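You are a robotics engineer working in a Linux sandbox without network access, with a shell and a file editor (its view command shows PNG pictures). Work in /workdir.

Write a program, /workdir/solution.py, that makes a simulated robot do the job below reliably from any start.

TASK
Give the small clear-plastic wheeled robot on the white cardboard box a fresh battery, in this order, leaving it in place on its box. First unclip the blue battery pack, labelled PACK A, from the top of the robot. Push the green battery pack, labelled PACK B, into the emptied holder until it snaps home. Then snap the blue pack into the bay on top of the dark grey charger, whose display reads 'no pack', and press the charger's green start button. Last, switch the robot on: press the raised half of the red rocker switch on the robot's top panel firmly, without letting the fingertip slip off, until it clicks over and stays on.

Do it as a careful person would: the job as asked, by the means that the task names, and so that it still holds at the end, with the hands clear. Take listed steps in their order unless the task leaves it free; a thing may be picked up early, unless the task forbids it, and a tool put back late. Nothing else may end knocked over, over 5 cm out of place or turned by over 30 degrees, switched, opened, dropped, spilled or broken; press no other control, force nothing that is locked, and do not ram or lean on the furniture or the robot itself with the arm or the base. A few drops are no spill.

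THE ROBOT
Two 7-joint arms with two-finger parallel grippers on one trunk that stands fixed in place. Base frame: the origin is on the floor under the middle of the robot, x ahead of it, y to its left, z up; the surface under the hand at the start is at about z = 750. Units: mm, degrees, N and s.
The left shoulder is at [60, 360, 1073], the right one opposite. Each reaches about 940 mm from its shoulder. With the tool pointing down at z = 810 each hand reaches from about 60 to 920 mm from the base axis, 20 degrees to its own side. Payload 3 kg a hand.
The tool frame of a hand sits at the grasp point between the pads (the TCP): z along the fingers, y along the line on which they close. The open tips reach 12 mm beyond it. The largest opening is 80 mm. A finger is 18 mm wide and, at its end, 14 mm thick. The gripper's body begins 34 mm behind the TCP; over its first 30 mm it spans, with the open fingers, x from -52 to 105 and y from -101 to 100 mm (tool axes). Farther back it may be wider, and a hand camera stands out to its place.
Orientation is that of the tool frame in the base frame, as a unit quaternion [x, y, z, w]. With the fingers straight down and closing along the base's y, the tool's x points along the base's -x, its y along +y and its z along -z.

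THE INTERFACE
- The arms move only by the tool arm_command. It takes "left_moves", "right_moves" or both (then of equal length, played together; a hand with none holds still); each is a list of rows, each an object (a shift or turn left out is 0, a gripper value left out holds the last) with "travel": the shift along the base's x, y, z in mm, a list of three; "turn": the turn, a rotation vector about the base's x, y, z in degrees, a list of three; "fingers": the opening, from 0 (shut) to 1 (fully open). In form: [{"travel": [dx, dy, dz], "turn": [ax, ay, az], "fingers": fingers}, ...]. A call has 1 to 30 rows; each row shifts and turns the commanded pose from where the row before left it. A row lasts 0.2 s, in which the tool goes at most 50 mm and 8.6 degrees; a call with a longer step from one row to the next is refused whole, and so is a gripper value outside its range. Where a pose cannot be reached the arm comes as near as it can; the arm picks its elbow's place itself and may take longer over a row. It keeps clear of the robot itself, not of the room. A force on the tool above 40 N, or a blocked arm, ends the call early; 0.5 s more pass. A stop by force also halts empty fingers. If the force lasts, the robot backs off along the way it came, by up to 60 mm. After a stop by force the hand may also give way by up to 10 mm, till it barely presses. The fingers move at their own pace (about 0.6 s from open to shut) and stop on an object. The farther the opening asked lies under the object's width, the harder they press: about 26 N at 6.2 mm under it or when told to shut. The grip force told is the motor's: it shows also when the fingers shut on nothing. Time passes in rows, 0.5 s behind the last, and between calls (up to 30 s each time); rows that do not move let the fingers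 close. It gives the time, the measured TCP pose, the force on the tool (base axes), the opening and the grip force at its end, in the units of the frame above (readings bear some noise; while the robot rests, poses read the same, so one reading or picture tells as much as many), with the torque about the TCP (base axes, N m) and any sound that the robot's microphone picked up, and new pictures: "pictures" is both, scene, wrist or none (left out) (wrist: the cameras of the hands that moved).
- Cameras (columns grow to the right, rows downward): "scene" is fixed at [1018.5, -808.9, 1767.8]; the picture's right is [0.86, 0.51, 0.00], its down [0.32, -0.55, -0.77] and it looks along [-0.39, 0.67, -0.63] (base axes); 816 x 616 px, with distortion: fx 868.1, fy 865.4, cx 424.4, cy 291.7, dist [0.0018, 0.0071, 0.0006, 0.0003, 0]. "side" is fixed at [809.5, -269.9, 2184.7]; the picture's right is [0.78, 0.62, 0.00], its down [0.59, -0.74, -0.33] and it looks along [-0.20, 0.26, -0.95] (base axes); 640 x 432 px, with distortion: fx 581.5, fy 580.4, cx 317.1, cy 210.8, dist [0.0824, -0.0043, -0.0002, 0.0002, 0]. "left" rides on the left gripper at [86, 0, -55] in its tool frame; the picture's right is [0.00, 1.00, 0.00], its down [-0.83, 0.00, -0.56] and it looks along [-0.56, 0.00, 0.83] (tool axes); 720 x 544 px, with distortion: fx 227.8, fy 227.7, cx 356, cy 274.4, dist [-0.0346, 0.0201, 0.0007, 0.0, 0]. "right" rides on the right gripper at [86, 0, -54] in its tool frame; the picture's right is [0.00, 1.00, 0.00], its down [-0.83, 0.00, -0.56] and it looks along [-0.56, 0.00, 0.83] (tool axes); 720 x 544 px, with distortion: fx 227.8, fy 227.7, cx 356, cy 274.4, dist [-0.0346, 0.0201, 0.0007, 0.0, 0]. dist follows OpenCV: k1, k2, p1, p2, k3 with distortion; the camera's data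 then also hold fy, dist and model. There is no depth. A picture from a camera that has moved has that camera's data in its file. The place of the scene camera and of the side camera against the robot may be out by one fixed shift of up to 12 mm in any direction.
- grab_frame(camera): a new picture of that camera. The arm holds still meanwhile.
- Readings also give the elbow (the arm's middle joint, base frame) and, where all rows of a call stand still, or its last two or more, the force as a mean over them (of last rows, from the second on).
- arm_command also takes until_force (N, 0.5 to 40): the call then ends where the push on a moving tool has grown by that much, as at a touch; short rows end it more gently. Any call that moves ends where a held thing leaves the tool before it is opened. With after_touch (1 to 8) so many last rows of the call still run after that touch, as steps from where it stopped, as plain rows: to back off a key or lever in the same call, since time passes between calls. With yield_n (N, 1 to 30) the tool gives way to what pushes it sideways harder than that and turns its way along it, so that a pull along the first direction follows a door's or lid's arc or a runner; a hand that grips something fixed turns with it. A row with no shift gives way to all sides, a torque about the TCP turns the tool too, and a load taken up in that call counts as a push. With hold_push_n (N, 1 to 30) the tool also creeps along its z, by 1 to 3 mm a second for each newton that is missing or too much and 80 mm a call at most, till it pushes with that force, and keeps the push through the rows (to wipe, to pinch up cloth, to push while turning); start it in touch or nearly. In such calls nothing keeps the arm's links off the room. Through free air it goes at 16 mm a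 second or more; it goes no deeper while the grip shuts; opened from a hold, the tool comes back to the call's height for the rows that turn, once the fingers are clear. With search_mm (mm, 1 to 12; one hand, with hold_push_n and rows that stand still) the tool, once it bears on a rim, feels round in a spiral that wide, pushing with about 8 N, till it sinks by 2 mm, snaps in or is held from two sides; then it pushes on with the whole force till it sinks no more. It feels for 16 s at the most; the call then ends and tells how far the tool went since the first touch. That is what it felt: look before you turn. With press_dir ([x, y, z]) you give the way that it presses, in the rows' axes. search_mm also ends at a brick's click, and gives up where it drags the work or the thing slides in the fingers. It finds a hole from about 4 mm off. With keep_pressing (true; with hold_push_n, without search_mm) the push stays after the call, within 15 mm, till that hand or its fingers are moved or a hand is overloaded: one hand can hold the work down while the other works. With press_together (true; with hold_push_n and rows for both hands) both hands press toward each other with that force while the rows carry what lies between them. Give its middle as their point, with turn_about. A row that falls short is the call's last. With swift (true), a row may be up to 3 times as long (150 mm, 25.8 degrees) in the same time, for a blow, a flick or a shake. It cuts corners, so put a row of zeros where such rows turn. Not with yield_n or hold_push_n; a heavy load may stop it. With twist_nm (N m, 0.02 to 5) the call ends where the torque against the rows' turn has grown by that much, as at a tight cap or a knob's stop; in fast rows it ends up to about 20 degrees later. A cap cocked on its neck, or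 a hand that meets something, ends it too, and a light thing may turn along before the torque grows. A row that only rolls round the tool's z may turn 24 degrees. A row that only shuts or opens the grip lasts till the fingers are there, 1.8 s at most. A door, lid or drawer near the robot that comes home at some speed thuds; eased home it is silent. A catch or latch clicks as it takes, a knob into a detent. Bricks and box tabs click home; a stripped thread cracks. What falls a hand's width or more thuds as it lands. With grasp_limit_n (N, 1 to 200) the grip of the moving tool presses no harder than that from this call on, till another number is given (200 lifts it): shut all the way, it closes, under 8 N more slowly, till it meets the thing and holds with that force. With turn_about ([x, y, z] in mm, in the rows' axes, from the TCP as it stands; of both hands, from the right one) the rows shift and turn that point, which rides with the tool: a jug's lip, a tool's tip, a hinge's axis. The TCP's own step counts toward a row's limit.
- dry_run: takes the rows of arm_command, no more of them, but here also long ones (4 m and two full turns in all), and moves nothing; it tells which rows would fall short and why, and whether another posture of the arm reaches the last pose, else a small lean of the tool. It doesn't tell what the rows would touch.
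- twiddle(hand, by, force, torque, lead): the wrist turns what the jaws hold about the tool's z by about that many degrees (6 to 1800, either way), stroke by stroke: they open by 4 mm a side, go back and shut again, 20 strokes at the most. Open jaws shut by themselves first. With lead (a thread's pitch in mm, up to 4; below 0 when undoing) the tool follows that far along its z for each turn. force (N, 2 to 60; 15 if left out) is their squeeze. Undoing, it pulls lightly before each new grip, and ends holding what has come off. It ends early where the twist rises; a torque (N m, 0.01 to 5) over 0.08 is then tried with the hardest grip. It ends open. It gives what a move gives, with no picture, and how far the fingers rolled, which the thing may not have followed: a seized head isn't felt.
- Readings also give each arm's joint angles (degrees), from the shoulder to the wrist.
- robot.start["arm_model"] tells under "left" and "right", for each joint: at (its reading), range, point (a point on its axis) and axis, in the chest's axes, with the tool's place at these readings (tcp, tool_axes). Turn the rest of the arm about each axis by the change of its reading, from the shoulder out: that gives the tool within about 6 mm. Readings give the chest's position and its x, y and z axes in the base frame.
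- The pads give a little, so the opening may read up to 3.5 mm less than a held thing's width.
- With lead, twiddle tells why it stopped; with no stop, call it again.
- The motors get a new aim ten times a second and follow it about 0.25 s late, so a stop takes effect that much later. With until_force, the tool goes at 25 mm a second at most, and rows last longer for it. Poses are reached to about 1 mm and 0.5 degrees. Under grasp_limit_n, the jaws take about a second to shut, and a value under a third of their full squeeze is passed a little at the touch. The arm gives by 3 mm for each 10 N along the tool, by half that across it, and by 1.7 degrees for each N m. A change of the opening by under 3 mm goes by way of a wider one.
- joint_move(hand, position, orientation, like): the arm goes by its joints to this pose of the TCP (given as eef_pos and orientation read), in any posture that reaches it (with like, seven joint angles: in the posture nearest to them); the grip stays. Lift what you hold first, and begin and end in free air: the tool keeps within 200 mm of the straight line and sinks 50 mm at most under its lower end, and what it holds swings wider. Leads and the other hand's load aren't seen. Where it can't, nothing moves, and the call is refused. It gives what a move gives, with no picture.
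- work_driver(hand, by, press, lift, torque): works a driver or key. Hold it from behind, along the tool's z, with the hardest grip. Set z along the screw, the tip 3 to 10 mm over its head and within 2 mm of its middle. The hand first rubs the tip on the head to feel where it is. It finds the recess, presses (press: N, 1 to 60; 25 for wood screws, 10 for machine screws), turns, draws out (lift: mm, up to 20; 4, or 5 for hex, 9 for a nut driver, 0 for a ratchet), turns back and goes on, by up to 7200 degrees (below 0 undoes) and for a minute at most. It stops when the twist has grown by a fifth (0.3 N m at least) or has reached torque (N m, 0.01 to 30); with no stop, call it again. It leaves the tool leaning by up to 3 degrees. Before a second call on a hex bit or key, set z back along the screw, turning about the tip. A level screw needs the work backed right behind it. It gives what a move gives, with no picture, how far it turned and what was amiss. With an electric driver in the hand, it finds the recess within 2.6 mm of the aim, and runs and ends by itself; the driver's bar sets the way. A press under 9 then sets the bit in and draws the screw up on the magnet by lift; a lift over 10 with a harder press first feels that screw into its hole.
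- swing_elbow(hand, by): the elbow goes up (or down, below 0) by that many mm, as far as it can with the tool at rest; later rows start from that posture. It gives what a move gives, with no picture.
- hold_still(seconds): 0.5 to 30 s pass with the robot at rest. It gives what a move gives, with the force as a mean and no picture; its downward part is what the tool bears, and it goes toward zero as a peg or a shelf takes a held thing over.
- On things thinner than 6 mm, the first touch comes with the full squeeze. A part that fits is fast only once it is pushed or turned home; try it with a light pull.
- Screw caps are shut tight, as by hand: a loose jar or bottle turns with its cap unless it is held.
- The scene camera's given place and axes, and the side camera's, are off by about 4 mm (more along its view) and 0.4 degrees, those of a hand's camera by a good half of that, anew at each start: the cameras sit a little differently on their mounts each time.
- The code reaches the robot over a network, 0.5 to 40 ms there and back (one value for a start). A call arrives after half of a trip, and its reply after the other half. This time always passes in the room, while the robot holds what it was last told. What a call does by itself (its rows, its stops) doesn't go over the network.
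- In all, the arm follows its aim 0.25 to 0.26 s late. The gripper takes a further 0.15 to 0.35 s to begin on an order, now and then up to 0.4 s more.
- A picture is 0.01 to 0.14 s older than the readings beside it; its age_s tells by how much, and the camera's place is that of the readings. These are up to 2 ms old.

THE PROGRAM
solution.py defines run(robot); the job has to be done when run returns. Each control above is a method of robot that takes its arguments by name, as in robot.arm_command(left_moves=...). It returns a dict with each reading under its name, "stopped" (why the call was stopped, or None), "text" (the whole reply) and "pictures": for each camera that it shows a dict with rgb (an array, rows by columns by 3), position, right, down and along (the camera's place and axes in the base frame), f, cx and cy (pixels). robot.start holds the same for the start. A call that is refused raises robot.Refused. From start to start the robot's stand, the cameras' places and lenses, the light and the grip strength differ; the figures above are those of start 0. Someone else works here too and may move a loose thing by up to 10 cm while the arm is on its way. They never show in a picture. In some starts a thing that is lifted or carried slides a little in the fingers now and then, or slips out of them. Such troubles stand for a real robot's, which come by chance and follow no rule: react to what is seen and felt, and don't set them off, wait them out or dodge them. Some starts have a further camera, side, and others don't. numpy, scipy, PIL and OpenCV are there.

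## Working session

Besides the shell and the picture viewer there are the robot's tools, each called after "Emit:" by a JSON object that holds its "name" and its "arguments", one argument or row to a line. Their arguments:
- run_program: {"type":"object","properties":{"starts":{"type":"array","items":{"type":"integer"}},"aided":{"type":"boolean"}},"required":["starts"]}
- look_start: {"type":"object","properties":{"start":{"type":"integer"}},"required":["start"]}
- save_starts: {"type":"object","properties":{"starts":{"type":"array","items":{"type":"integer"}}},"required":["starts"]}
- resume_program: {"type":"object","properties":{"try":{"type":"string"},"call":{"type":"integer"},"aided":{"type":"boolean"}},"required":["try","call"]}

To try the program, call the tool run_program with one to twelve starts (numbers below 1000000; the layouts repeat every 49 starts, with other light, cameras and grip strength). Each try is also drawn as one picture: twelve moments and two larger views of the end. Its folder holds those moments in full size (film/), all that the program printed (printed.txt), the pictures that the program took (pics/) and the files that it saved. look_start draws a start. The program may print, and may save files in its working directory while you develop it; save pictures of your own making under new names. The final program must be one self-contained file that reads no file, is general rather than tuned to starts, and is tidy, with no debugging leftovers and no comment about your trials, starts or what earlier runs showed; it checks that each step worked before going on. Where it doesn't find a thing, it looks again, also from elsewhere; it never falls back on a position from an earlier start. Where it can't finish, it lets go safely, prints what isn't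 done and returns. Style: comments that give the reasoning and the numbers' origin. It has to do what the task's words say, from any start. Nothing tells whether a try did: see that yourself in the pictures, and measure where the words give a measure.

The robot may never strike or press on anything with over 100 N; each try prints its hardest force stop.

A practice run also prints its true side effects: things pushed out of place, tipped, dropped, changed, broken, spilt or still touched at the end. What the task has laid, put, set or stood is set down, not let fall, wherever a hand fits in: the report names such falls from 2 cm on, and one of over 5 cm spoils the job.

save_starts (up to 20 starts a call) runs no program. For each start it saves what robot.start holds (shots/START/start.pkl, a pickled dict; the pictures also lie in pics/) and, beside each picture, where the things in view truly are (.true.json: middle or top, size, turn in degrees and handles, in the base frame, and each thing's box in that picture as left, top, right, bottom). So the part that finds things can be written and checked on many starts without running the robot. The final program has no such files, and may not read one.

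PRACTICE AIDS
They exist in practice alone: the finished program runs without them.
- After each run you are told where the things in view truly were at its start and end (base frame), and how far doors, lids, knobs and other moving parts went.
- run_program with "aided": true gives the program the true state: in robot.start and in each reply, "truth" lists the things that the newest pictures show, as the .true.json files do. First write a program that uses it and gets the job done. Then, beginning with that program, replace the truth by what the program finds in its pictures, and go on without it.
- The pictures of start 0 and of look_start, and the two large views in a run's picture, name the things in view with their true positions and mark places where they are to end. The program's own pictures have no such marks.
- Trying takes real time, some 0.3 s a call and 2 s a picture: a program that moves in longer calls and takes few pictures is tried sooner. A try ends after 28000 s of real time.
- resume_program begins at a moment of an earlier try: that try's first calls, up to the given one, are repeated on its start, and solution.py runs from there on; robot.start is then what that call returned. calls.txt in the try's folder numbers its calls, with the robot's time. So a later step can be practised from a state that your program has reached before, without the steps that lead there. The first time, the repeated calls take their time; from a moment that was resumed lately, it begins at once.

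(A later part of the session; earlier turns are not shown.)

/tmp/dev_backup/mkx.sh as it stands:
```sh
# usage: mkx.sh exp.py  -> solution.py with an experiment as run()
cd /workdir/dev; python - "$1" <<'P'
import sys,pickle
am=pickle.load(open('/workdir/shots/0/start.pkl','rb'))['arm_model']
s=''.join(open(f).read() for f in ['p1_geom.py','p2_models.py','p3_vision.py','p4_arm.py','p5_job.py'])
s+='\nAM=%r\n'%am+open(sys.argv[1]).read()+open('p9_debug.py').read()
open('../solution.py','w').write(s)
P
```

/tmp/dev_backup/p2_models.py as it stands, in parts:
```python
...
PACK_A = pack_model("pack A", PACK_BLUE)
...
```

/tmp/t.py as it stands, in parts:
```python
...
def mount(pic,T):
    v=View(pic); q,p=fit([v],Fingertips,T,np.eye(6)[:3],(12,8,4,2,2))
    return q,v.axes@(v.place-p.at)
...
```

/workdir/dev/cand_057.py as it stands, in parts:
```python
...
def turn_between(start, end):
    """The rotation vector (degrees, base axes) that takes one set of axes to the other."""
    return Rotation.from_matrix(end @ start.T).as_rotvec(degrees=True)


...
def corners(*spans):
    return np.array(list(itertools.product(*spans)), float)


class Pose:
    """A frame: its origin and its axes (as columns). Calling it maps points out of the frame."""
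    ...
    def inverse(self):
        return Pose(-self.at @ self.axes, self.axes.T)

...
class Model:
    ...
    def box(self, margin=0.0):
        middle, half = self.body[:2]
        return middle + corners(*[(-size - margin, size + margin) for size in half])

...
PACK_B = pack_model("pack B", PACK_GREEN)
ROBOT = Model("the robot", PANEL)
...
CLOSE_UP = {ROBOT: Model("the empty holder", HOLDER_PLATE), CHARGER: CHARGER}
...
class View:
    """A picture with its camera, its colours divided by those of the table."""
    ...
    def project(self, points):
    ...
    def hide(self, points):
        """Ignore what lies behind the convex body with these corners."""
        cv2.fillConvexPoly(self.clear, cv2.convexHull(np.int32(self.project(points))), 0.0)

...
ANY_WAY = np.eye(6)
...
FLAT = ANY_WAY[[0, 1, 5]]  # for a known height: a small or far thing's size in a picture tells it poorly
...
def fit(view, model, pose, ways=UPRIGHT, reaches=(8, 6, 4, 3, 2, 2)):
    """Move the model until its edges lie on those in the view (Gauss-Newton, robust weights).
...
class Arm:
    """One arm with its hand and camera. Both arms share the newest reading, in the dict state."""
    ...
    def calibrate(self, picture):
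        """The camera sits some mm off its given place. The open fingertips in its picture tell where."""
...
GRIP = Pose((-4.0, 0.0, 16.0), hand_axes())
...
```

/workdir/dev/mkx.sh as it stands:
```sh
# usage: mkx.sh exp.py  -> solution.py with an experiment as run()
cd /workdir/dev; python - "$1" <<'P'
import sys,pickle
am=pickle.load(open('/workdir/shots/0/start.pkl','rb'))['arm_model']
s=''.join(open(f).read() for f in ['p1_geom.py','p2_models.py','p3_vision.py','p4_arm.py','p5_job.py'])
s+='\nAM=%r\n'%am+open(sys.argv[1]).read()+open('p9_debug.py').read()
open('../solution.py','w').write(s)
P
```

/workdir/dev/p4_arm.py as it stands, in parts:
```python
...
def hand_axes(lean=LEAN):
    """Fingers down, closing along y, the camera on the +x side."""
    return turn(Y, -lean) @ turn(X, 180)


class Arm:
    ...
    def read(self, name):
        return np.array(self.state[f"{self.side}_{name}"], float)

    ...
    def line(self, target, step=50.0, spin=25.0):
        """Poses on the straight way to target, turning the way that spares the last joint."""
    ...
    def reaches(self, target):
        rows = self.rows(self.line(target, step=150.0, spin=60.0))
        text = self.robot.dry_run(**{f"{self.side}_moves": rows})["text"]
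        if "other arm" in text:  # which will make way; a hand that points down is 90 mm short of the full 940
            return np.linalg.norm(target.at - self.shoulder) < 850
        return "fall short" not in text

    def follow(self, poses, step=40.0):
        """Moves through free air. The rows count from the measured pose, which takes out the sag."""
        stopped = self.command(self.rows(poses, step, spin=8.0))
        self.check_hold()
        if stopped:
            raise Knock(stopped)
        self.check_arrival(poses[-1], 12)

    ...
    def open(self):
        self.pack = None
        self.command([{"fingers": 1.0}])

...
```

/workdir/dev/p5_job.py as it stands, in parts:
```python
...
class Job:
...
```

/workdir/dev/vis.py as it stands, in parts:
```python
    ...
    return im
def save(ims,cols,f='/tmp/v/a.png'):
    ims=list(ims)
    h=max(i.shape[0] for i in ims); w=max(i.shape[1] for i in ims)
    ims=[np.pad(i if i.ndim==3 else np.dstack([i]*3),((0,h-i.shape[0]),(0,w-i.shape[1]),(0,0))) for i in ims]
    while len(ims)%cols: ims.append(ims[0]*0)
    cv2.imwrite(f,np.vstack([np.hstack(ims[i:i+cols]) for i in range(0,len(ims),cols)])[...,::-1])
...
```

Emit:
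{"name": "resume_program", "arguments": {
  "try": "057_start135790",
  "call": 58
}}

```text
start 135790: the program ran to its end; ended at 95 s after 1 calls; force stops 0; side effects: pack b is still touched; picture: runs/058_start135790/film.png
truly, at the start (base frame, mm): wheeled chassis middle [881.0, 238.0, 857.0], turned -90.0 degrees; pack charger middle [662.0, -250.0, 774.0], turned -90.0 degrees; charger start button middle [633.0, -289.0, 785.0], slid to -0.0 (shut 0.0, open 2.0); chassis power switch middle [858.0, 266.0, 924.0], turned to -12.0 degrees (shut -12.0, open 12.0)
truly, at the end (base frame, mm): wheeled chassis middle [882.0, 237.0, 857.0], turned -90.0 degrees; pack charger middle [662.0, -250.0, 774.0], turned -90.0 degrees; charger start button middle [633.0, -289.0, 785.0], slid to -0.0 (shut 0.0, open 2.0); chassis power switch middle [859.0, 265.0, 924.0], turned to -12.0 degrees (shut -12.0, open 12.0); spare battery pack middle [924.0, 231.0, 935.0], turned -88.0 degrees; zero button middle [886.0, 261.0, 922.0], slid to -0.0 (shut 0.0, open 2.0); kick button middle [854.0, 225.0, 922.0], slid to -0.0 (shut 0.0, open 2.0); roller button middle [854.0, 245.0, 922.0], slid to -0.0 (shut 0.0, open 2.0); speed dial middle [857.0, 199.0, 928.0], turned to 0.0 degrees (shut 0.0, open 270.0); third spoked wheel middle [961.0, 282.0, 806.0], turned to 0.0 degrees (shut 0.0, open 360.0); fourth spoked wheel middle [961.0, 175.0, 806.0], turned to -0.0 degrees (shut 0.0, open 360.0); dribbler roller middle [810.0, 229.0, 828.0], turned to -0.0 degrees (shut 0.0, open 360.0); wooden gear middle [808.0, 281.0, 837.0], turned to 0.0 degrees (shut 0.0, open 360.0); kicker plate middle [825.0, 229.0, 802.0], slid to -0.0 (shut 0.0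, open 12.0); mailer box lid middle [860.0, 231.0, 782.0], turned to -0.0 degrees (shut 0.0, open 170.0); spoked wheel middle [830.0, 310.0, 806.0], turned to 0.0 degrees (shut 0.0, open 360.0)
truly, parts that move: charger start button slides from 0 (shut) to 2 (open) mm: -0 at the start, -0 to -0 on the way, -0 at the end; chassis power switch turns from -12 (shut) to 12 (open) degrees: -12 at the start, -12 to -12 on the way, -12 at the end; speed dial turns from 0 (shut) to 270 (open) degrees: 0 at the start, 0 to 0 on the way, 0 at the end; kick button slides from 0 (shut) to 2 (open) mm: -0 at the start, -0 to -0 on the way, -0 at the end; roller button slides from 0 (shut) to 2 (open) mm: -0 at the start, -0 to -0 on the way, -0 at the end; zero button slides from 0 (shut) to 2 (open) mm: -0 at the start, -0 to -0 on the way, -0 at the end; wooden gear turns from 0 (shut) to 360 (open) degrees: 0 at the start, 0 to 0 on the way, 0 at the end; dribbler roller turns from 0 (shut) to 360 (open) degrees: -0 at the start, -0 to -0 on the way, -0 at the end
['time: 95.1', 'left_eef_pos: [919.6, 232.1, 951.4]', 'left_orientation: [0.973, 0.024, 0.231, 0.018]', 'left_ft_force: [0.5, -0.9, 1.1]', 'left_moment: [-0.01, -0.02, -0.02]', 'left_grip_width: 71.6', 'left_grip_force: 42.6', 'left_joint angles: [13.9, 58.5, -9.3, 54.6, 6.7, 40.7, -170.3]', 'left_elbow: [363.3, 298.8, 1167.6]', "left joints allow a turn about the tool's z of: [50.0, -300.0]", "stopped in row 7 (left hand): the force on the tool changed by as much as was asked; the commanded pose now lies on the row's line, as far along as the tool got"]
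```

Emit:
{"name": "resume_program", "arguments": {
  "try": "057_start135790",
  "call": 59
}}

```text
start 135790: the program ran to its end; ended at 98 s after 1 calls; force stops 0; side effects: pack b is still touched; picture: runs/059_start135790/film.png
truly, at the start (base frame, mm): wheeled chassis middle [881.0, 238.0, 857.0], turned -90.0 degrees; pack charger middle [662.0, -250.0, 774.0], turned -90.0 degrees; charger start button middle [633.0, -289.0, 785.0], slid to -0.0 (shut 0.0, open 2.0); chassis power switch middle [858.0, 266.0, 924.0], turned to -12.0 degrees (shut -12.0, open 12.0)
truly, at the end (base frame, mm): wheeled chassis middle [882.0, 237.0, 857.0], turned -90.0 degrees; pack charger middle [662.0, -250.0, 774.0], turned -90.0 degrees; charger start button middle [633.0, -289.0, 785.0], slid to -0.0 (shut 0.0, open 2.0); chassis power switch middle [859.0, 265.0, 923.0], turned to -12.0 degrees (shut -12.0, open 12.0); spare battery pack middle [924.0, 232.0, 931.0], turned -88.0 degrees; zero button middle [887.0, 261.0, 922.0], slid to -0.0 (shut 0.0, open 2.0); kick button middle [855.0, 225.0, 922.0], slid to -0.0 (shut 0.0, open 2.0); roller button middle [855.0, 245.0, 922.0], slid to -0.0 (shut 0.0, open 2.0); speed dial middle [858.0, 199.0, 928.0], turned to 0.0 degrees (shut 0.0, open 270.0); third spoked wheel middle [961.0, 283.0, 806.0], turned to 0.0 degrees (shut 0.0, open 360.0); fourth spoked wheel middle [961.0, 175.0, 806.0], turned to -0.0 degrees (shut 0.0, open 360.0); dribbler roller middle [811.0, 229.0, 828.0], turned to -0.0 degrees (shut 0.0, open 360.0); wooden gear middle [808.0, 281.0, 837.0], turned to 0.0 degrees (shut 0.0, open 360.0); kicker plate middle [825.0, 230.0, 802.0], slid to -0.0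 (shut 0.0, open 12.0); mailer box lid middle [860.0, 231.0, 782.0], turned to -0.0 degrees (shut 0.0, open 170.0); spoked wheel middle [830.0, 310.0, 806.0], turned to 0.0 degrees (shut 0.0, open 360.0)
truly, parts that move: charger start button slides from 0 (shut) to 2 (open) mm: -0 at the start, -0 to -0 on the way, -0 at the end; chassis power switch turns from -12 (shut) to 12 (open) degrees: -12 at the start, -12 to -12 on the way, -12 at the end; zero button slides from 0 (shut) to 2 (open) mm: -0 at the start, -0 to -0 on the way, -0 at the end; kick button slides from 0 (shut) to 2 (open) mm: -0 at the start, -0 to -0 on the way, -0 at the end; roller button slides from 0 (shut) to 2 (open) mm: -0 at the start, -0 to -0 on the way, -0 at the end; speed dial turns from 0 (shut) to 270 (open) degrees: 0 at the start, 0 to 0 on the way, 0 at the end; third spoked wheel turns from 0 (shut) to 360 (open) degrees: 0 at the start, 0 to 0 on the way, 0 at the end; fourth spoked wheel turns from 0 (shut) to 360 (open) degrees: -0 at the start, -0 to -0 on the way, -0 at the end
['time: 98.2', 'left_eef_pos: [919.6, 232.0, 947.0]', 'left_orientation: [0.972, 0.022, 0.232, 0.012]', 'left_ft_force: [0.2, -1.8, 2.1]', 'left_moment: [0.24, 0.03, -0.01]', 'left_grip_width: 71.6', 'left_grip_force: 42.6', 'left_joint angles: [14.1, 58.9, -9.4, 54.6, 5.7, 40.3, -169.7]', 'left_elbow: [363.3, 297.8, 1165.6]', "left joints allow a turn about the tool's z of: [50.0, -300.0]", 'heard: snap', "stopped in row 12 (left hand): the force on the tool changed by as much as was asked; the commanded pose now lies on the row's line, as far along as the tool got"]
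```

```bash
cd /workdir && python - <<'E'
import cv2, numpy as np
d='runs/057_start135790/film/'
ims=[]
for n in ['07_84s','08_98s','09_110s','11_138s']:
    im=cv2.imread(d+n+'.png'); print(im.shape)
    h,w=im.shape[:2]
    c=im[int(.28*h):int(.78*h), int(.62*w):int(.95*w)]
    c=cv2.resize(c,None,fx=400/c.shape[1],fy=400/c.shape[1],interpolation=cv2.INTER_CUBIC); cv2.putText(c,n,(5,20),0,0.7,(0,255,255),2); ims.append(c)
cv2.imwrite('/tmp/v/a.png', np.hstack(ims))
E
```

```text
(400, 640, 3)
(400, 640, 3)
(400, 640, 3)
(400, 640, 3)
```

View /tmp/v/a.png

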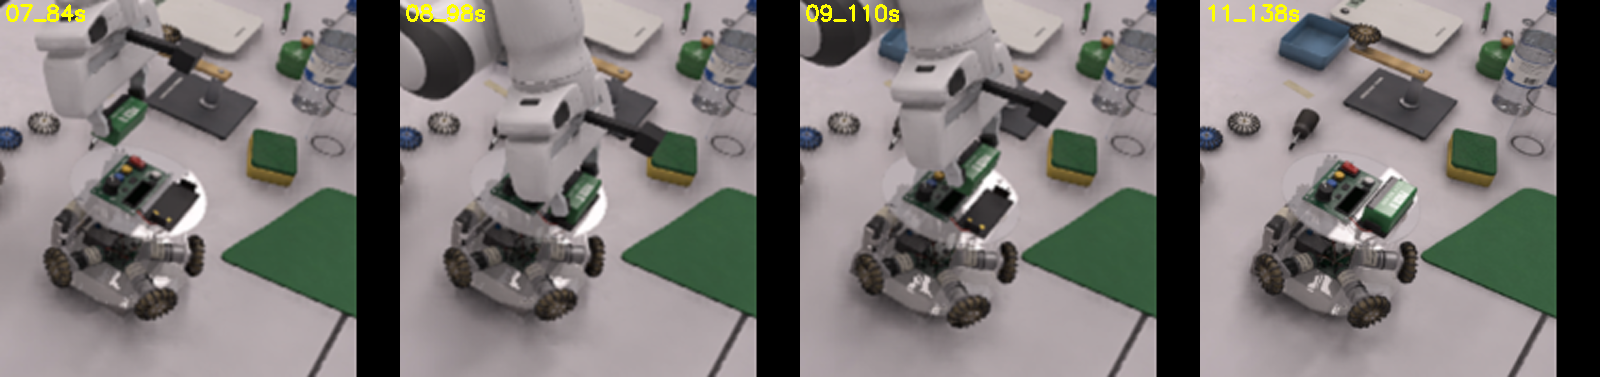

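Emit:
{"name": "resume_program", "arguments": {
  "try": "057_start135790",
  "call": 61
}}

```text
start 135790: the program ran to its end; ended at 101 s after 1 calls; force stops 0; side effects: pack b is still touched; picture: runs/060_start135790/film.png
truly, at the start (base frame, mm): wheeled chassis middle [881.0, 238.0, 857.0], turned -90.0 degrees; pack charger middle [662.0, -250.0, 774.0], turned -90.0 degrees; charger start button middle [633.0, -289.0, 785.0], slid to -0.0 (shut 0.0, open 2.0); chassis power switch middle [858.0, 266.0, 924.0], turned to -12.0 degrees (shut -12.0, open 12.0)
truly, at the end (base frame, mm): wheeled chassis middle [900.0, 238.0, 857.0], turned -90.0 degrees; pack charger middle [662.0, -250.0, 774.0], turned -90.0 degrees; charger start button middle [633.0, -289.0, 785.0], slid to -0.0 (shut 0.0, open 2.0); chassis power switch middle [877.0, 266.0, 924.0], turned to -12.0 degrees (shut -12.0, open 12.0); spare battery pack middle [833.0, 231.0, 1000.0], turned -90.0 degrees; kick button middle [873.0, 226.0, 922.0], slid to -0.0 (shut 0.0, open 2.0); speed dial middle [876.0, 200.0, 928.0], turned to 0.0 degrees (shut 0.0, open 270.0); roller button middle [873.0, 246.0, 922.0], slid to -0.0 (shut 0.0, open 2.0); zero button middle [905.0, 262.0, 922.0], slid to -0.0 (shut 0.0, open 2.0); wooden gear middle [826.0, 282.0, 838.0], turned to 0.0 degrees (shut 0.0, open 360.0); dribbler roller middle [828.0, 230.0, 828.0], turned to -0.0 degrees (shut 0.0, open 360.0); kicker plate middle [843.0, 231.0, 802.0], slid to -0.0 (shut 0.0, open 12.0); spoked wheel middle [848.0, 311.0, 806.0], turned to 0.1 degrees (shut 0.0, open 360.0); second spoked wheel middle [856.0, 144.0, 806.0], turned to -0.1 degrees (shut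 0.0, open 360.0); mailer box lid middle [862.0, 232.0, 782.0], turned to -0.0 degrees (shut 0.0, open 170.0); mailer box middle [873.0, 231.0, 767.0], turned -90.0 degrees
truly, parts that move: charger start button slides from 0 (shut) to 2 (open) mm: -0 at the start, -0 to -0 on the way, -0 at the end; chassis power switch turns from -12 (shut) to 12 (open) degrees: -12 at the start, -12 to -12 on the way, -12 at the end; zero button slides from 0 (shut) to 2 (open) mm: -0 at the start, -0 to -0 on the way, -0 at the end; kick button slides from 0 (shut) to 2 (open) mm: -0 at the start, -0 to -0 on the way, -0 at the end; roller button slides from 0 (shut) to 2 (open) mm: -0 at the start, -0 to -0 on the way, -0 at the end; speed dial turns from 0 (shut) to 270 (open) degrees: 0 at the start, 0 to 0 on the way, 0 at the end; third spoked wheel turns from 0 (shut) to 360 (open) degrees: 0 at the start, 0 to 0 on the way, 0 at the end; fourth spoked wheel turns from 0 (shut) to 360 (open) degrees: -0 at the start, -0 to -0 on the way, -0 at the end
['time: 100.5', 'left_eef_pos: [829.2, 231.2, 1016.4]', 'left_orientation: [0.974, 0.003, 0.225, 0.001]', 'left_ft_force: [0.8, -0.6, -1.0]', 'left_moment: [-0.02, -0.03, -0.04]', 'left_grip_width: 71.6', 'left_grip_force: 42.6', 'left_joint angles: [19.6, 33.2, -11.6, 88.6, 2.6, 33.0, -170.2]', 'left_elbow: [289.3, 295.8, 1291.6]', "left joints allow a turn about the tool's z of: [60.0, -320.0]", 'heard: pop']
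```

Emit:
{"name": "resume_program", "arguments": {
  "try": "057_start135790",
  "call": 60
}}

```text
start 135790: the program ran to its end; ended at 99 s after 1 calls; force stops 0; side effects: pack b is still touched; picture: runs/061_start135790/film.png
truly, at the start (base frame, mm): wheeled chassis middle [881.0, 238.0, 857.0], turned -90.0 degrees; pack charger middle [662.0, -250.0, 774.0], turned -90.0 degrees; charger start button middle [633.0, -289.0, 785.0], slid to -0.0 (shut 0.0, open 2.0); chassis power switch middle [858.0, 266.0, 924.0], turned to -12.0 degrees (shut -12.0, open 12.0)
truly, at the end (base frame, mm): wheeled chassis middle [890.0, 238.0, 867.0], turned -90.0 degrees; pack charger middle [662.0, -250.0, 774.0], turned -90.0 degrees; charger start button middle [633.0, -289.0, 785.0], slid to -0.0 (shut 0.0, open 2.0); chassis power switch middle [858.0, 266.0, 929.0], turned to -12.0 degrees (shut -12.0, open 12.0); spare battery pack middle [923.0, 233.0, 947.0], turned -88.0 degrees; zero button middle [886.0, 262.0, 932.0], slid to -0.0 (shut 0.0, open 2.0); kick button middle [854.0, 226.0, 927.0], slid to -0.0 (shut 0.0, open 2.0); roller button middle [854.0, 246.0, 927.0], slid to -0.0 (shut 0.0, open 2.0); speed dial middle [857.0, 200.0, 933.0], turned to 0.0 degrees (shut 0.0, open 270.0); third spoked wheel middle [975.0, 284.0, 826.0], turned to 0.0 degrees (shut 0.0, open 360.0); fourth spoked wheel middle [975.0, 177.0, 826.0], turned to -0.0 degrees (shut 0.0, open 360.0); dribbler roller middle [823.0, 229.0, 828.0], turned to -0.0 degrees (shut 0.0, open 360.0); wooden gear middle [819.0, 281.0, 837.0], turned to 0.0 degrees (shut 0.0, open 360.0); kicker plate middle [841.0, 230.0, 804.0], slid to -0.0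 (shut 0.0, open 12.0); spoked wheel middle [845.0, 311.0, 809.0], turned to 0.0 degrees (shut 0.0, open 360.0); second spoked wheel middle [854.0, 144.0, 810.0], turned to -0.0 degrees (shut 0.0, open 360.0)
truly, parts that move: charger start button slides from 0 (shut) to 2 (open) mm: -0 at the start, -0 to -0 on the way, -0 at the end; chassis power switch turns from -12 (shut) to 12 (open) degrees: -12 at the start, -12 to -12 on the way, -12 at the end; zero button slides from 0 (shut) to 2 (open) mm: -0 at the start, -0 to -0 on the way, -0 at the end; kick button slides from 0 (shut) to 2 (open) mm: -0 at the start, -0 to -0 on the way, -0 at the end; roller button slides from 0 (shut) to 2 (open) mm: -0 at the start, -0 to -0 on the way, -0 at the end; speed dial turns from 0 (shut) to 270 (open) degrees: 0 at the start, 0 to 0 on the way, 0 at the end; third spoked wheel turns from 0 (shut) to 360 (open) degrees: 0 at the start, 0 to 0 on the way, 0 at the end; fourth spoked wheel turns from 0 (shut) to 360 (open) degrees: -0 at the start, -0 to -0 on the way, -0 at the end
['time: 99.2', 'left_eef_pos: [919.3, 233.4, 963.8]', 'left_orientation: [0.973, 0.024, 0.228, 0.016]', 'left_ft_force: [1.5, -0.7, -6.2]', 'left_moment: [0.05, -0.01, -0.05]', 'left_grip_width: 71.6', 'left_grip_force: 42.6', 'left_joint angles: [13.6, 57.6, -8.8, 54.2, 5.8, 42.3, -170.0]', 'left_elbow: [362.3, 299.8, 1172.6]', "left joints allow a turn about the tool's z of: [50.0, -300.0]"]
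```

```bash
cd /workdir && grep -n "def centre" -A45 dev/p5_job.py | grep -n "note" ; python - <<'E'
import glob,re,collections
c=collections.Counter()
for f in sorted(glob.glob('runs/0[2-4]*/log.txt')):
    s=open(f).read()
    h=re.findall(r"heard: ([a-z, ]+)",s)
    seq=tuple(x for x in h if 'snap' in x or 'pop' in x)
    c[seq]+=1
    if seq not in [('pop','snap','snap')] and f>='runs/023' and f<'runs/037': print(f,seq)
print(c.most_common(8))
E
```

```text
11:364-            note("centre", np.round(miss, 1))
26:379-            note("close", quality, pose, guess.inverse() * pose)
36:389-                note("in2", self.state["sounds"], (pose * SEAT).inverse() * arm.pose * arm.grip)
runs/023_start20457/log.txt ('pop',)
runs/023_start31338/log.txt ('pop', 'snap', 'pop')
runs/023_start47001/log.txt ('pop',)
runs/023_start777777/log.txt ('pop',)
runs/023_start900013/log.txt ('pop',)
runs/024_start512345/log.txt ()
runs/025_start512345/log.txt ('pop',)
runs/026_start512345/log.txt ('pop', 'snap', 'pop', 'snap', 'snap')
runs/027_start31338/log.txt ()
runs/028_start31338/log.txt ()
runs/030_start5/log.txt ('pop',)
runs/031_start5/log.txt ()
runs/032_start10/log.txt ('pop',)
runs/032_start6/log.txt ('pop',)
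runs/032_start9/log.txt ('pop',)
runs/035_start24003/log.txt ()
runs/036_start16/log.txt ('pop', 'snap')
[(('pop', 'snap', 'snap'), 69), (('pop',), 11), ((), 10), (('snap', 'snap'), 4), (('pop', 'snap'), 3), (('pop', 'snap', 'pop'), 1), (('pop', 'snap', 'pop', 'snap', 'snap'), 1), (('snap',), 1)]
```

```bash
cd /workdir && cat > dev/x9.py <<'E'
def chassis(reply):
    t = reply.get('truth') or []
    if isinstance(t, dict): t = t.get('things', t)
    return [(x.get('name'), x.get('middle')) for x in t if 'chassis' in str(x.get('name')) and 'switch' not in str(x.get('name')) or 'third' in str(x.get('name'))]
def run(robot):
    for i in range(12):
        r = robot.arm_command(left_moves=[{'travel':[0,0,2]}], pictures='wrist')
        print(r['left_eef_pos'], r['left_ft_force'], r['left_moment'], [l for l in r['text'].splitlines() if l.startswith('heard')], chassis(r))
E
sh dev/mkx.sh x9.py; grep -n "in2\|heard\|centre" runs/026_start512345/log.txt | cut -c1-170 | head -30
```

```text
10:  #19 t41.8 ['heard: pop']
38:  #88 t116.5 ['heard: snap']
40:  #89 t117.2 ['heard: pop', 'pic']
57:  #115 t143.2 ['heard: snap']
79:  #164 t198.1 ['heard: snap']
```

Emit:
{"name": "resume_program", "arguments": {
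  "try": "057_start135790",
  "call": 59,
  "aided": true
}}

```text
start 135790: the program ran to its end; ended at 107 s after 12 calls; force stops 0; side effects: pack b is still touched; picture: runs/062_start135790/film.png
truly, at the start (base frame, mm): wheeled chassis middle [881.0, 238.0, 857.0], turned -90.0 degrees; pack charger middle [662.0, -250.0, 774.0], turned -90.0 degrees; charger start button middle [633.0, -289.0, 785.0], slid to -0.0 (shut 0.0, open 2.0); chassis power switch middle [858.0, 266.0, 924.0], turned to -12.0 degrees (shut -12.0, open 12.0)
truly, at the end (base frame, mm): wheeled chassis middle [890.0, 238.0, 857.0], turned -90.0 degrees; pack charger middle [662.0, -250.0, 774.0], turned -90.0 degrees; charger start button middle [633.0, -289.0, 785.0], slid to -0.0 (shut 0.0, open 2.0); chassis power switch middle [867.0, 266.0, 924.0], turned to -12.0 degrees (shut -12.0, open 12.0); spare battery pack middle [923.0, 232.0, 953.0], turned -88.0 degrees; kick button middle [863.0, 226.0, 922.0], slid to -0.0 (shut 0.0, open 2.0); roller button middle [863.0, 246.0, 922.0], slid to -0.0 (shut 0.0, open 2.0); speed dial middle [866.0, 200.0, 928.0], turned to 0.0 degrees (shut 0.0, open 270.0); dribbler roller middle [819.0, 229.0, 828.0], turned to -0.0 degrees (shut 0.0, open 360.0); wooden gear middle [816.0, 281.0, 837.0], turned to 0.0 degrees (shut 0.0, open 360.0); third spoked wheel middle [969.0, 284.0, 806.0], turned to 0.1 degrees (shut 0.0, open 360.0); fourth spoked wheel middle [969.0, 176.0, 806.0], turned to -0.0 degrees (shut 0.0, open 360.0); kicker plate middle [833.0, 230.0, 802.0], slid to -0.0 (shut 0.0, open 12.0); mailer box lid middle [872.0, 231.0, 782.0], turned to -0.0 degrees (shut 0.0, open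 170.0); spoked wheel middle [838.0, 311.0, 806.0], turned to 0.1 degrees (shut 0.0, open 360.0); second spoked wheel middle [847.0, 144.0, 806.0], turned to -0.1 degrees (shut 0.0, open 360.0)
truly, parts that move: charger start button slides from 0 (shut) to 2 (open) mm: -0 at the start, -0 to -0 on the way, -0 at the end; chassis power switch turns from -12 (shut) to 12 (open) degrees: -12 at the start, -12 to -12 on the way, -12 at the end; zero button slides from 0 (shut) to 2 (open) mm: -0 at the start, -0 to -0 on the way, -0 at the end; kick button slides from 0 (shut) to 2 (open) mm: -0 at the start, -0 to -0 on the way, -0 at the end; roller button slides from 0 (shut) to 2 (open) mm: -0 at the start, -0 to -0 on the way, -0 at the end; speed dial turns from 0 (shut) to 270 (open) degrees: 0 at the start, 0 to 0 on the way, 0 at the end; third spoked wheel turns from 0 (shut) to 360 (open) degrees: 0 at the start, 0 to 0.1 on the way, 0.1 at the end; fourth spoked wheel turns from 0 (shut) to 360 (open) degrees: -0 at the start, -0 to -0 on the way, -0 at the end
[919.2, 232.4, 947.3] [2.4, -2.0, 0.7] [0.24, -0.03, -0.02] [] [('wheeled chassis', None), ('third spoked wheel', None)]
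[919.3, 232.5, 947.7] [0.4, -0.9, -6.4] [0.1, 0.0, 0.02] [] [('wheeled chassis', None), ('third spoked wheel', None)]
[919.6, 232.8, 949.3] [-0.9, 0.7, -8.0] [0.0, 0.06, 0.04] [] [('wheeled chassis', None), ('third spoked wheel', None)]
[919.8, 233.0, 951.2] [-0.5, -0.1, -9.2] [-0.01, 0.04, 0.05] [] [('wheeled chassis', None), ('third spoked wheel', None)]
[919.7, 232.3, 953.9] [-0.2, -0.7, -7.8] [0.04, 0.06, -0.01] [] [('wheeled chassis', None), ('third spoked wheel', None)]
[920.1, 232.6, 954.9] [-0.6, -0.3, -8.3] [0.04, 0.08, 0.03] [] [('wheeled chassis', None), ('third spoked wheel', None)]
[919.5, 232.3, 957.6] [-0.4, 0.6, -7.6] [0.05, 0.04, -0.03] [] [('wheeled chassis', None), ('third spoked wheel', None)]
[919.3, 232.7, 958.7] [-0.8, 0.4, -8.0] [0.0, 0.03, 0.09] [] [('wheeled chassis', None), ('third spoked wheel', None)]
[919.6, 233.0, 964.7] [0.1, -0.1, -1.9] [-0.01, 0.02, 0.0] ['heard: pop'] [('wheeled chassis', None), ('third spoked wheel', None)]
[919.4, 232.5, 965.9] [0.2, -0.5, -0.9] [0.03, 0.0, 0.03] [] [('wheeled chassis', None), ('third spoked wheel', None)]
[919.4, 232.6, 967.9] [-1.1, 0.4, -0.5] [0.02, 0.04, 0.0] [] [('wheeled chassis', None), ('third spoked wheel', None)]
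[919.4, 232.6, 969.9] [0.0, -0.1, -0.2] [0.01, 0.01, -0.01] [] [('wheeled chassis', None), ('third spoked wheel', None)]
```

Emit:
{"name": "resume_program", "arguments": {
  "try": "057_start135790",
  "call": 15,
  "aided": true
}}

```text
start 135790: the program ran to its end; ended at 53 s after 12 calls; force stops 0; side effects: pack a is still touched; picture: runs/063_start135790/film.png
truly, at the start (base frame, mm): wheeled chassis middle [881.0, 238.0, 857.0], turned -90.0 degrees; pack charger middle [662.0, -250.0, 774.0], turned -90.0 degrees; charger start button middle [633.0, -289.0, 785.0], slid to -0.0 (shut 0.0, open 2.0); chassis power switch middle [858.0, 266.0, 924.0], turned to -12.0 degrees (shut -12.0, open 12.0)
truly, at the end (base frame, mm): wheeled chassis middle [881.0, 238.0, 857.0], turned -90.0 degrees; pack charger middle [662.0, -250.0, 774.0], turned -90.0 degrees; charger start button middle [633.0, -289.0, 785.0], slid to -0.0 (shut 0.0, open 2.0); chassis power switch middle [858.0, 266.0, 924.0], turned to -12.0 degrees (shut -12.0, open 12.0); battery pack middle [924.0, 232.0, 953.0], turned -90.0 degrees; zero button middle [886.0, 262.0, 922.0], slid to -0.0 (shut 0.0, open 2.0); kick button middle [854.0, 226.0, 922.0], slid to -0.0 (shut 0.0, open 2.0); speed dial middle [857.0, 200.0, 928.0], turned to 0.0 degrees (shut 0.0, open 270.0); roller button middle [854.0, 246.0, 922.0], slid to -0.0 (shut 0.0, open 2.0); third spoked wheel middle [961.0, 284.0, 806.0], turned to 0.0 degrees (shut 0.0, open 360.0); fourth spoked wheel middle [961.0, 176.0, 806.0], turned to -0.0 degrees (shut 0.0, open 360.0); dribbler roller middle [810.0, 229.0, 828.0], turned to -0.0 degrees (shut 0.0, open 360.0); wooden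 gear middle [808.0, 281.0, 837.0], turned to 0.0 degrees (shut 0.0, open 360.0); kicker plate middle [824.0, 230.0, 802.0], slid to -0.0 (shut 0.0, open 12.0); mailer box lid middle [860.0, 231.0, 782.0], turned to -0.0 degrees (shut 0.0, open 170.0); spoked wheel middle [830.0, 311.0, 806.0], turned to 0.0 degrees (shut 0.0, open 360.0)
truly, parts that move: charger start button slides from 0 (shut) to 2 (open) mm: -0 at the start, -0 to -0 on the way, -0 at the end; chassis power switch turns from -12 (shut) to 12 (open) degrees: -12 at the start, -12 to -12 on the way, -12 at the end; speed dial turns from 0 (shut) to 270 (open) degrees: 0 at the start, 0 to 0 on the way, 0 at the end; kick button slides from 0 (shut) to 2 (open) mm: -0 at the start, -0 to -0 on the way, -0 at the end; roller button slides from 0 (shut) to 2 (open) mm: -0 at the start, -0 to -0 on the way, -0 at the end; zero button slides from 0 (shut) to 2 (open) mm: -0 at the start, -0 to -0 on the way, -0 at the end; wooden gear turns from 0 (shut) to 360 (open) degrees: 0 at the start, 0 to 0 on the way, 0 at the end; dribbler roller turns from 0 (shut) to 360 (open) degrees: -0 at the start, -0 to -0 on the way, -0 at the end
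[920.4, 231.9, 946.2] [-0.3, 0.2, -1.7] [0.01, 0.01, -0.02] [] [('wheeled chassis', None), ('third spoked wheel', None)]
[920.1, 232.3, 948.6] [0.5, -0.2, -1.7] [-0.01, 0.0, 0.0] ['heard: pop'] [('wheeled chassis', None), ('third spoked wheel', None)]
[921.2, 232.9, 951.8] [0.1, 0.7, -0.6] [-0.01, 0.0, 0.02] [] [('wheeled chassis', None), ('third spoked wheel', None)]
[921.1, 233.0, 953.6] [0.5, 0.1, -1.7] [-0.02, -0.01, 0.02] [] [('wheeled chassis', None), ('third spoked wheel', None)]
[921.3, 232.8, 956.7] [0.2, 0.2, -1.2] [0.01, 0.02, 0.01] [] [('wheeled chassis', None), ('third spoked wheel', None)]
[921.3, 232.9, 957.3] [0.6, 0.4, -0.8] [-0.01, -0.02, 0.01] [] [('wheeled chassis', None), ('third spoked wheel', None)]
[921.2, 233.0, 960.2] [0.2, -0.4, -1.3] [-0.01, 0.01, 0.01] [] [('wheeled chassis', None), ('third spoked wheel', None)]
[921.3, 232.9, 962.1] [0.2, -0.3, 0.1] [0.02, -0.03, 0.02] [] [('wheeled chassis', None), ('third spoked wheel', None)]
[921.6, 232.9, 964.0] [0.1, 0.6, -0.6] [0.0, -0.02, 0.02] [] [('wheeled chassis', None), ('third spoked wheel', None)]
[920.5, 232.1, 965.7] [0.3, 0.5, -1.5] [0.01, -0.01, 0.02] [] [('wheeled chassis', None), ('third spoked wheel', None)]
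[920.7, 232.2, 967.3] [-0.3, -1.1, -1.1] [-0.02, 0.04, -0.01] [] [('wheeled chassis', None), ('third spoked wheel', None)]
[920.8, 232.0, 969.1] [0.2, -0.9, -0.8] [0.01, 0.01, -0.02] [] [('wheeled chassis', None), ('third spoked wheel', None)]
```

```bash
cd /workdir && cp dev/cand_057.py dev/c57.py && cat > dev/t27.py <<'E'
import sys, json, glob, os, numpy as np, cv2
sys.path.insert(0,'/workdir/dev')
from c57 import *
def load(p):
    j=json.load(open(p[:-4]+'.json')); j['rgb']=cv2.imread(p)[...,::-1]; return j
def tool_of(pic, ref):
    # the start pose has the fingers straight down, quaternion (0,1,0,0); the mount's place is nominal
    R0=Rotation.from_quat([0,1,0,0]).as_matrix()
    A0=np.array([ref['right'],ref['down'],ref['along']]); A=np.array([pic['right'],pic['down'],pic['along']])
    R=A.T@A0@R0
    return Pose(np.array(pic['position'])-R@[86,0,-55],R)
class Fake:
    pass
def views(d, names, side='left'):
    ref=load(d+'/pics/000_%s.png'%side)
    arm=Fake(); arm.mount=None; arm.mount_quality=0
    first=sorted(glob.glob(d+'/pics/*_%s.png'%side))[1]
    pic=load(first); arm.pose=tool_of(pic,ref); Arm.calibrate(arm,pic)
    for n in names:
        pic=load(d+'/pics/%s_%s.png'%(n,side)); tool=tool_of(pic,ref); v=View(pic); v.place=tool.at+arm.mount@v.axes
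        half=35.8
        for s in (-1,1):
            v.hide(tool(corners((-10, 10), (s * (half - 0.5), s * (half + 15)), (-7, 10))))
            v.hide(tool(corners((-11, 11), (s * (half + 7), s * (half + 35)), (-45, -6))))
        v.clear[int(v.project(tool([25, 0, -34]))[1]):] = 0
        yield n,v,tool
if __name__=='__main__':
    grip=GRIP.inverse()
    for n,v,tool in views('runs/057_start135790',['061','063','066','077','080','083']):
        q,p=fit(v,PACK_B,tool*grip,ANY_WAY,reaches=(4,3,2,2)); grip=tool.inverse()*p
        dev=(tool*GRIP.inverse()).inverse()*p
        print(n,'pack q %.2f'%q,np.round(dev.at,1),np.round(turn_between(np.eye(3),dev.axes),1),'tool heading %.1f'%tool.heading)
        v.hide(p(PACK_B.box(2.0)))
        if n in('063','077','080'):
            q,rp=fit(v,ROBOT,Pose((924+(17 if n!='063' else 0),232,917))); print('   robot q %.2f'%q,np.round(rp.at,1),'%.2f'%rp.heading)
        if n in('066','083'):
            q,hp=fit(v,CLOSE_UP[ROBOT],rp,FLAT); print('   holder q %.2f'%q,np.round(hp.at,1),'%.2f'%hp.heading)
E
python dev/t27.py
```

```text
061 pack q 0.95 [-0.3 -0.1  0.7] [ 0.3 -0.1 -0.4] tool heading -155.7
063 pack q 0.91 [-0.4 -0.1  0.5] [-0.   0.5 -0.3] tool heading -179.7
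   robot q 1.00 [924.3 231.5 916.5] 0.20
066 pack q 0.75 [1.  0.3 2.6] [ 2.5  0.8 -1.9] tool heading 179.9
   holder q 0.94 [924.1 231.4 916.5] 0.16
077 pack q 0.92 [-0.4 -0.1  0.2] [ 0.1  0.2 -0.3] tool heading -179.6
   robot q 0.99 [941.8 231.3 917. ] -0.09
080 pack q 0.93 [-0.3 -0.1  0.3] [ 0.3  0.3 -0.4] tool heading 179.9
   robot q 0.95 [941.8 231.5 917. ] -0.13
083 pack q 0.76 [-0.3 -0.1  0.7] [ 0.2  0.9 -0.3] tool heading 179.9
   holder q 0.96 [941.8 231.4 917. ] 0.01
```

```bash
cd /workdir && cat > dev/t28.py <<'E'
import sys; sys.path.insert(0,'/workdir/dev')
from t27 import *
from multiprocessing import Pool
def one(d):
    out=[]
    for side,pack in (('left',PACK_B),('right',PACK_A)):
        names=[os.path.basename(p)[:3] for p in sorted(glob.glob(d+'/pics/*_%s.png'%side))[1:]]
        if not names: continue
        g6=g4=GRIP.inverse(); seq=[]
        for n,v,tool in views(d,names,side):
            q6,p6=fit(v,pack,tool*g6,ANY_WAY,reaches=(4,3,2,2))
            ways=np.vstack([ANY_WAY[:3],np.r_[0,0,0,tool.axes[:,1]]])
            q4,p4=fit(v,pack,tool*g4,ways,reaches=(4,3,2,2))
            if max(q6,q4)<0.62: continue
            g6=tool.inverse()*p6; g4=tool.inverse()*p4
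            f=lambda g:(np.r_[(GRIP*g).at,turn_between(np.eye(3),(GRIP*g).axes)])
            # where the pack's far silhouette falls on the plate, 13+38 mm under its middle
            e=p4([17-1,0,-12]); e2=p4([16,0,12]); zp=p4.at[2]-51
            hit=max((v.place+(x-v.place)*(zp-v.place[2])/(x[2]-v.place[2]))[0] for x in (e,e2))
            seq.append((n,q6,f(g6),q4,f(g4),hit-p4.at[0]))
        out.append((d,side,seq))
    return out
if __name__=='__main__':
    ds=sorted(glob.glob('runs/050_*')+glob.glob('runs/057_*'))
    R=[x for r in Pool(4).map(one,ds) for x in r]
    import pickle; pickle.dump(R,open('/tmp/R.pkl','wb'))
    np.set_printoptions(precision=1,suppress=True,linewidth=200)
    for side in('left','right'):
        rows=[(d,s) for d,sd,s in R if sd==side and len(s)>=3]
        for k,name in((0,'after grasp'),(1,'before'),(2,'near')):
            q6=np.array([s[k][1] for _,s in rows]); q4=np.array([s[k][3] for _,s in rows])
            d6=np.array([s[k][2]-s[0][4] for _,s in rows]); d4=np.array([s[k][4]-s[0][4] for _,s in rows])
            print(side,name,len(rows),'q6 min/med %.2f %.2f'%(q6.min(),np.median(q6)),'max|d|',np.abs(d6).max(0),'| q4 %.2f %.2f'%(q4.min(),np.median(q4)),np.abs(d4).max(0))
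        print(' hit', np.sort([s[2][5] for _,s in rows]))
        print(' near q4', np.round([s[2][3] for _,s in sorted(rows,key=lambda r:r[1][2][5])],2).tolist())
E
time python dev/t28.py
```

```text
left after grasp 23 q6 min/med 0.60 0.95 max|d| [1.9 0.6 2.6 1.2 2.7 0.7] | q4 0.58 0.95 [0. 0. 0. 0. 0. 0.]
left before 23 q6 min/med 0.62 0.94 max|d| [2.  0.3 1.9 0.8 2.  0.6] | q4 0.43 0.93 [1.4 0.3 1.9 0.  8.2 0. ]
left near 23 q6 min/med 0.70 0.92 max|d| [2.2 0.4 1.7 1.2 2.4 0.9] | q4 0.74 0.93 [2.2 0.4 1.6 0.  2.3 0. ]
 hit [3.7 4.  4.1 4.1 4.3 4.3 4.4 4.4 4.5 4.6 4.6 4.7 5.  5.  5.  5.3 5.4 5.4 5.6 5.6 5.8 5.8 6. ]
 near q4 [0.78, 0.94, 0.79, 0.92, 0.93, 0.95, 0.85, 0.93, 0.94, 0.94, 0.87, 0.78, 0.9, 0.94, 0.93, 0.95, 0.94, 0.74, 0.82, 0.95, 0.94, 0.89, 0.77]
right after grasp 23 q6 min/med 0.92 0.95 max|d| [0.  0.1 0.1 0.8 0.1 0.4] | q4 0.91 0.95 [0. 0. 0. 0. 0. 0.]
right before 23 q6 min/med 0.93 0.95 max|d| [0.2 0.1 0.2 0.6 0.6 0.5] | q4 0.94 0.95 [0.2 0.  0.2 0.  0.6 0. ]
right near 23 q6 min/med 0.95 0.96 max|d| [0.5 0.1 0.6 0.6 0.7 0.4] | q4 0.94 0.96 [0.6 0.1 0.7 0.  0.7 0. ]
 hit [4.1 4.1 4.3 4.5 4.5 4.6 4.6 4.7 4.7 4.8 4.8 4.8 4.9 5.  5.1 5.1 5.2 5.2 5.3 5.4 5.4 5.6 5.7]
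 near q4 [0.97, 0.96, 0.96, 0.96, 0.97, 0.97, 0.97, 0.96, 0.94, 0.95, 0.96, 0.97, 0.97, 0.96, 0.95, 0.96, 0.96, 0.97, 0.96, 0.96, 0.97, 0.96, 0.96]
real	0m24.525s
user	0m45.635s
sys	0m1.687s
```

```bash
cd /workdir && python - <<'E'
import pickle,numpy as np
R=pickle.load(open('/tmp/R.pkl','rb'))
np.set_printoptions(precision=1,suppress=True,linewidth=200,floatmode='fixed')
for d,sd,s in R:
    if sd=='left' and (len(s)<3 or min(min(x[1],x[3]) for x in s)<0.86):
        print(d[5:])
        for n,q6,f6,q4,f4,h in s[:4]: print('   ',n,'%.2f'%q6,f6,' %.2f'%q4,f4[[0,1,2,4]])
a=np.array([s[1][4] for d,sd,s in R if len(s)>=3 and s[1][3]>0.85]); print(len(a),'mean',a.mean(0),'sd',a.std(0))
E
```

```text
050_start123457
    061 0.95 [-1.0 -0.1  0.3  0.1 -0.3 -0.2]  0.95 [-1.0 -0.1  0.3 -0.3]
    064 0.90 [-1.0 -0.1  0.3  0.2  0.4 -0.2]  0.91 [-1.1 -0.1  0.2  0.3]
    066 0.78 [-0.3 -0.5  1.3 -1.0 -0.5  0.4]  0.78 [-0.9 -0.1  0.4  0.3]
050_start43
    132 0.95 [ 0.8 -0.0 -0.0  0.4 -0.0 -0.3]  0.94 [ 0.8 -0.1 -0.0 -0.1]
    135 0.96 [ 0.5  0.0 -0.5  0.5  0.3 -0.3]  0.94 [ 0.5 -0.0 -0.5  0.4]
    137 0.89 [ 0.9  0.0  0.2  0.5  0.1 -0.3]  0.82 [ 1.6 -0.4  1.2 -0.7]
050_start45
    044 0.62 [-0.7 -0.0 -1.4 -1.0  1.3  0.5]  0.63 [-0.6  0.2 -1.2  1.1]
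    069 0.95 [-0.9 -0.1  0.0  0.1  0.5 -0.5]  0.95 [-0.9 -0.1  0.0  0.3]
    072 0.94 [-1.1 -0.0 -0.4 -0.2  0.7 -0.3]  0.94 [-1.1 -0.0 -0.3  0.5]
    074 0.91 [-0.9 -0.0  0.0  0.1  0.9 -0.5]  0.91 [-1.0  0.0 -0.2  0.4]
050_start5150
    061 0.95 [ 0.3  0.0  1.3  0.2 -0.0 -0.3]  0.95 [ 0.2 -0.0  1.3 -0.0]
    064 0.92 [ 0.1  0.0  1.0 -0.1  0.4 -0.3]  0.93 [0.1 0.0 1.1 0.4]
    066 0.91 [ 0.7  0.2  1.8  0.9 -0.1 -0.9]  0.85 [ 0.8 -0.2  2.0 -0.3]
050_start818183
    033 0.63 [-0.8 -0.0 -0.8 -1.0  1.2  0.5]  0.62 [-1.0  0.3 -1.0  1.3]
    057 0.95 [-1.1 -0.0  0.3  0.1 -0.2 -0.0]  0.95 [-1.1 -0.0  0.3 -0.2]
    060 0.93 [-1.2  0.0  0.0  0.2  0.2 -0.2]  0.93 [-1.2 -0.0  0.0  0.2]
    062 0.89 [-1.0 -0.0  0.5  0.1  0.5 -0.1]  0.89 [-1.0 -0.0  0.5  0.5]
050_start999999
    035 0.62 [-0.8  0.0  0.0 -1.2  0.5  0.2]  0.58 [-0.6  0.2  0.3  0.0]
    060 0.95 [-0.9 -0.0 -0.8 -0.5 -0.3 -0.4]  0.93 [-0.9  0.0 -0.8 -0.5]
    063 0.93 [-1.1  0.0 -1.1 -0.4  0.2 -0.5]  0.87 [-1.0  0.1 -1.1 -0.1]
    065 0.89 [-0.8  0.0 -0.6 -0.4  0.2 -0.5]  0.85 [-0.9  0.1 -0.8 -0.0]
057_start135790
    033 0.60 [-3.6  0.8 -3.7  0.5  4.6  0.1]  0.62 [-1.7  0.2 -1.2  1.9]
    061 0.95 [-0.3 -0.1  0.7  0.3 -0.1 -0.4]  0.94 [-0.3 -0.1  0.7 -0.1]
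    063 0.91 [-0.4 -0.1  0.5 -0.0  0.5 -0.4]  0.92 [-0.4 -0.2  0.5  0.5]
    066 0.74 [ 1.0  0.3  2.7  2.7  0.7 -2.0]  0.77 [-0.1 -0.2  0.9  0.6]
057_start27182
    069 0.95 [ 0.0 -0.0 -0.5  0.5 -0.2  0.3]  0.95 [-0.0 -0.0 -0.6 -0.3]
    072 0.92 [-0.1  0.0 -0.8  0.5  0.2  0.3]  0.92 [-0.1 -0.0 -0.9 -0.1]
    074 0.79 [ 0.5 -0.3  0.2 -0.2  0.0  0.8]  0.74 [ 0.9 -0.3  0.6 -1.1]
057_start3141
    062 0.95 [-0.3 -0.0 -0.0  0.3  0.3 -0.7]  0.96 [-0.3 -0.1 -0.1  0.1]
    065 0.94 [-0.4  0.0 -0.3  0.4  0.6 -0.6]  0.91 [-0.5 -0.1 -0.4  0.2]
    068 0.85 [ 0.4 -0.5  1.0 -0.7 -0.1 -0.1]  0.90 [ 0.2 -0.3  0.6 -0.2]
057_start40
    026 0.62 [-0.6  0.1 -0.1 -0.3  0.2  0.1]  0.62 [-0.5  0.2 -0.1  0.1]
    041 0.62 [-1.4  0.1 -0.9 -0.6  1.8  0.4]  0.62 [-1.4  0.3 -1.0  1.8]
    067 0.95 [-0.1  0.0  0.9  0.2  0.4 -0.1]  0.95 [-0.1  0.0  0.9  0.4]
    070 0.93 [-0.3  0.0  0.5  0.1  0.5 -0.0]  0.93 [-0.3  0.0  0.5  0.5]
057_start424243
    060 0.95 [-0.6 -0.0  1.0 -0.0  0.5  0.3]  0.96 [-0.6  0.0  1.0  0.4]
    063 0.92 [-0.8 -0.0  0.8 -0.0  1.1  0.4]  0.92 [-0.8 -0.0  0.7  1.0]
    066 0.70 [-0.6  0.0  1.1 -0.1  2.1  0.3]  0.79 [-0.7  0.0  1.0  1.3]
057_start46
    070 0.94 [-0.3 -0.1  0.3  0.3  0.0 -0.1]  0.95 [-0.3 -0.1  0.3 -0.0]
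    073 0.93 [-0.4 -0.1  0.1  0.3  0.2 -0.1]  0.93 [-0.4 -0.1  0.1  0.2]
    075 0.77 [-0.2 -0.0 -0.5  0.2 -2.4 -0.1]  0.77 [-0.2 -0.1 -0.5 -2.3]
057_start47
    025 0.62 [ 0.2 -0.2  0.1 -1.0  0.4  0.4]  0.62 [0.1 0.1 0.0 0.5]
    068 0.95 [-1.9 -0.0  0.5  0.2  0.1 -0.1]  0.43 [-0.5 -0.1  1.6  8.7]
    070 0.94 [-2.0 -0.0  0.2  0.1  0.4 -0.0]  0.95 [-2.0 -0.0  0.2  0.4]
    073 0.91 [-1.8 -0.0  0.7  0.1  0.4  0.0]  0.91 [-1.8 -0.1  0.7  0.4]
057_start48
    064 0.95 [-0.2 -0.0  0.6  0.4 -0.0  0.0]  0.95 [-0.3 -0.0  0.6  0.0]
    067 0.93 [-0.4  0.0  0.3  0.4 -0.1  0.0]  0.93 [-0.4  0.0  0.3 -0.1]
    069 0.81 [-0.3  0.0  0.5  0.5  0.1  0.0]  0.78 [-0.3 -0.0  0.5  0.1]
057_start86420
    071 0.92 [-1.4  0.1  0.7  0.1  0.5 -0.2]  0.93 [-1.4  0.1  0.7  0.4]
    074 0.84 [-0.2  0.5  2.3  2.1 -0.3 -1.6]  0.82 [-0.1 -0.2  2.3 -0.6]
057_start876543
    036 0.62 [ 0.6  0.4  0.0 -0.7  1.0  0.1]  0.61 [0.8 0.4 0.3 0.6]
    060 0.95 [0.4 0.3 1.5 0.0 0.7 0.4]  0.96 [0.3 0.3 1.5 0.6]
    063 0.95 [0.1 0.4 1.0 0.6 0.9 0.1]  0.94 [0.1 0.4 1.0 0.7]
    065 0.80 [ 1.1 -0.1  2.5 -1.0  0.2  1.0]  0.79 [ 1.3  0.1  2.8 -0.2]
44 mean [-0.0  0.0 -0.0 -0.0  0.2 -0.0] sd [0.7 0.1 0.7 0.0 0.3 0.0]
```

```bash
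cd /workdir && cat > dev/x10.py <<'E'
def run(robot):
    job = Job(robot); arm = job.left
    job.places[ROBOT] = Pose((924,232,917))
    arm.follow(arm.line(Pose((820,232,1040), hand_axes()), 35, 8))
    for lean in (26, 34, 42):
        out=[]
        for z in (946, 970, 1006, 1022):
            lo, hi = 880, 1080
            while hi-lo > 3:
                m=(lo+hi)/2
                if arm.reaches(Pose((m,232,z), hand_axes(lean))): lo=m
                else: hi=m
            out.append((z, round(lo)))
        print(lean, out)
    print(robot.dry_run(left_moves=arm.rows(arm.line(Pose((975,232,1022), hand_axes()),150,60)))['text'][:400])
E
sh dev/mkx.sh x10.py
```

```text
(no output)
```

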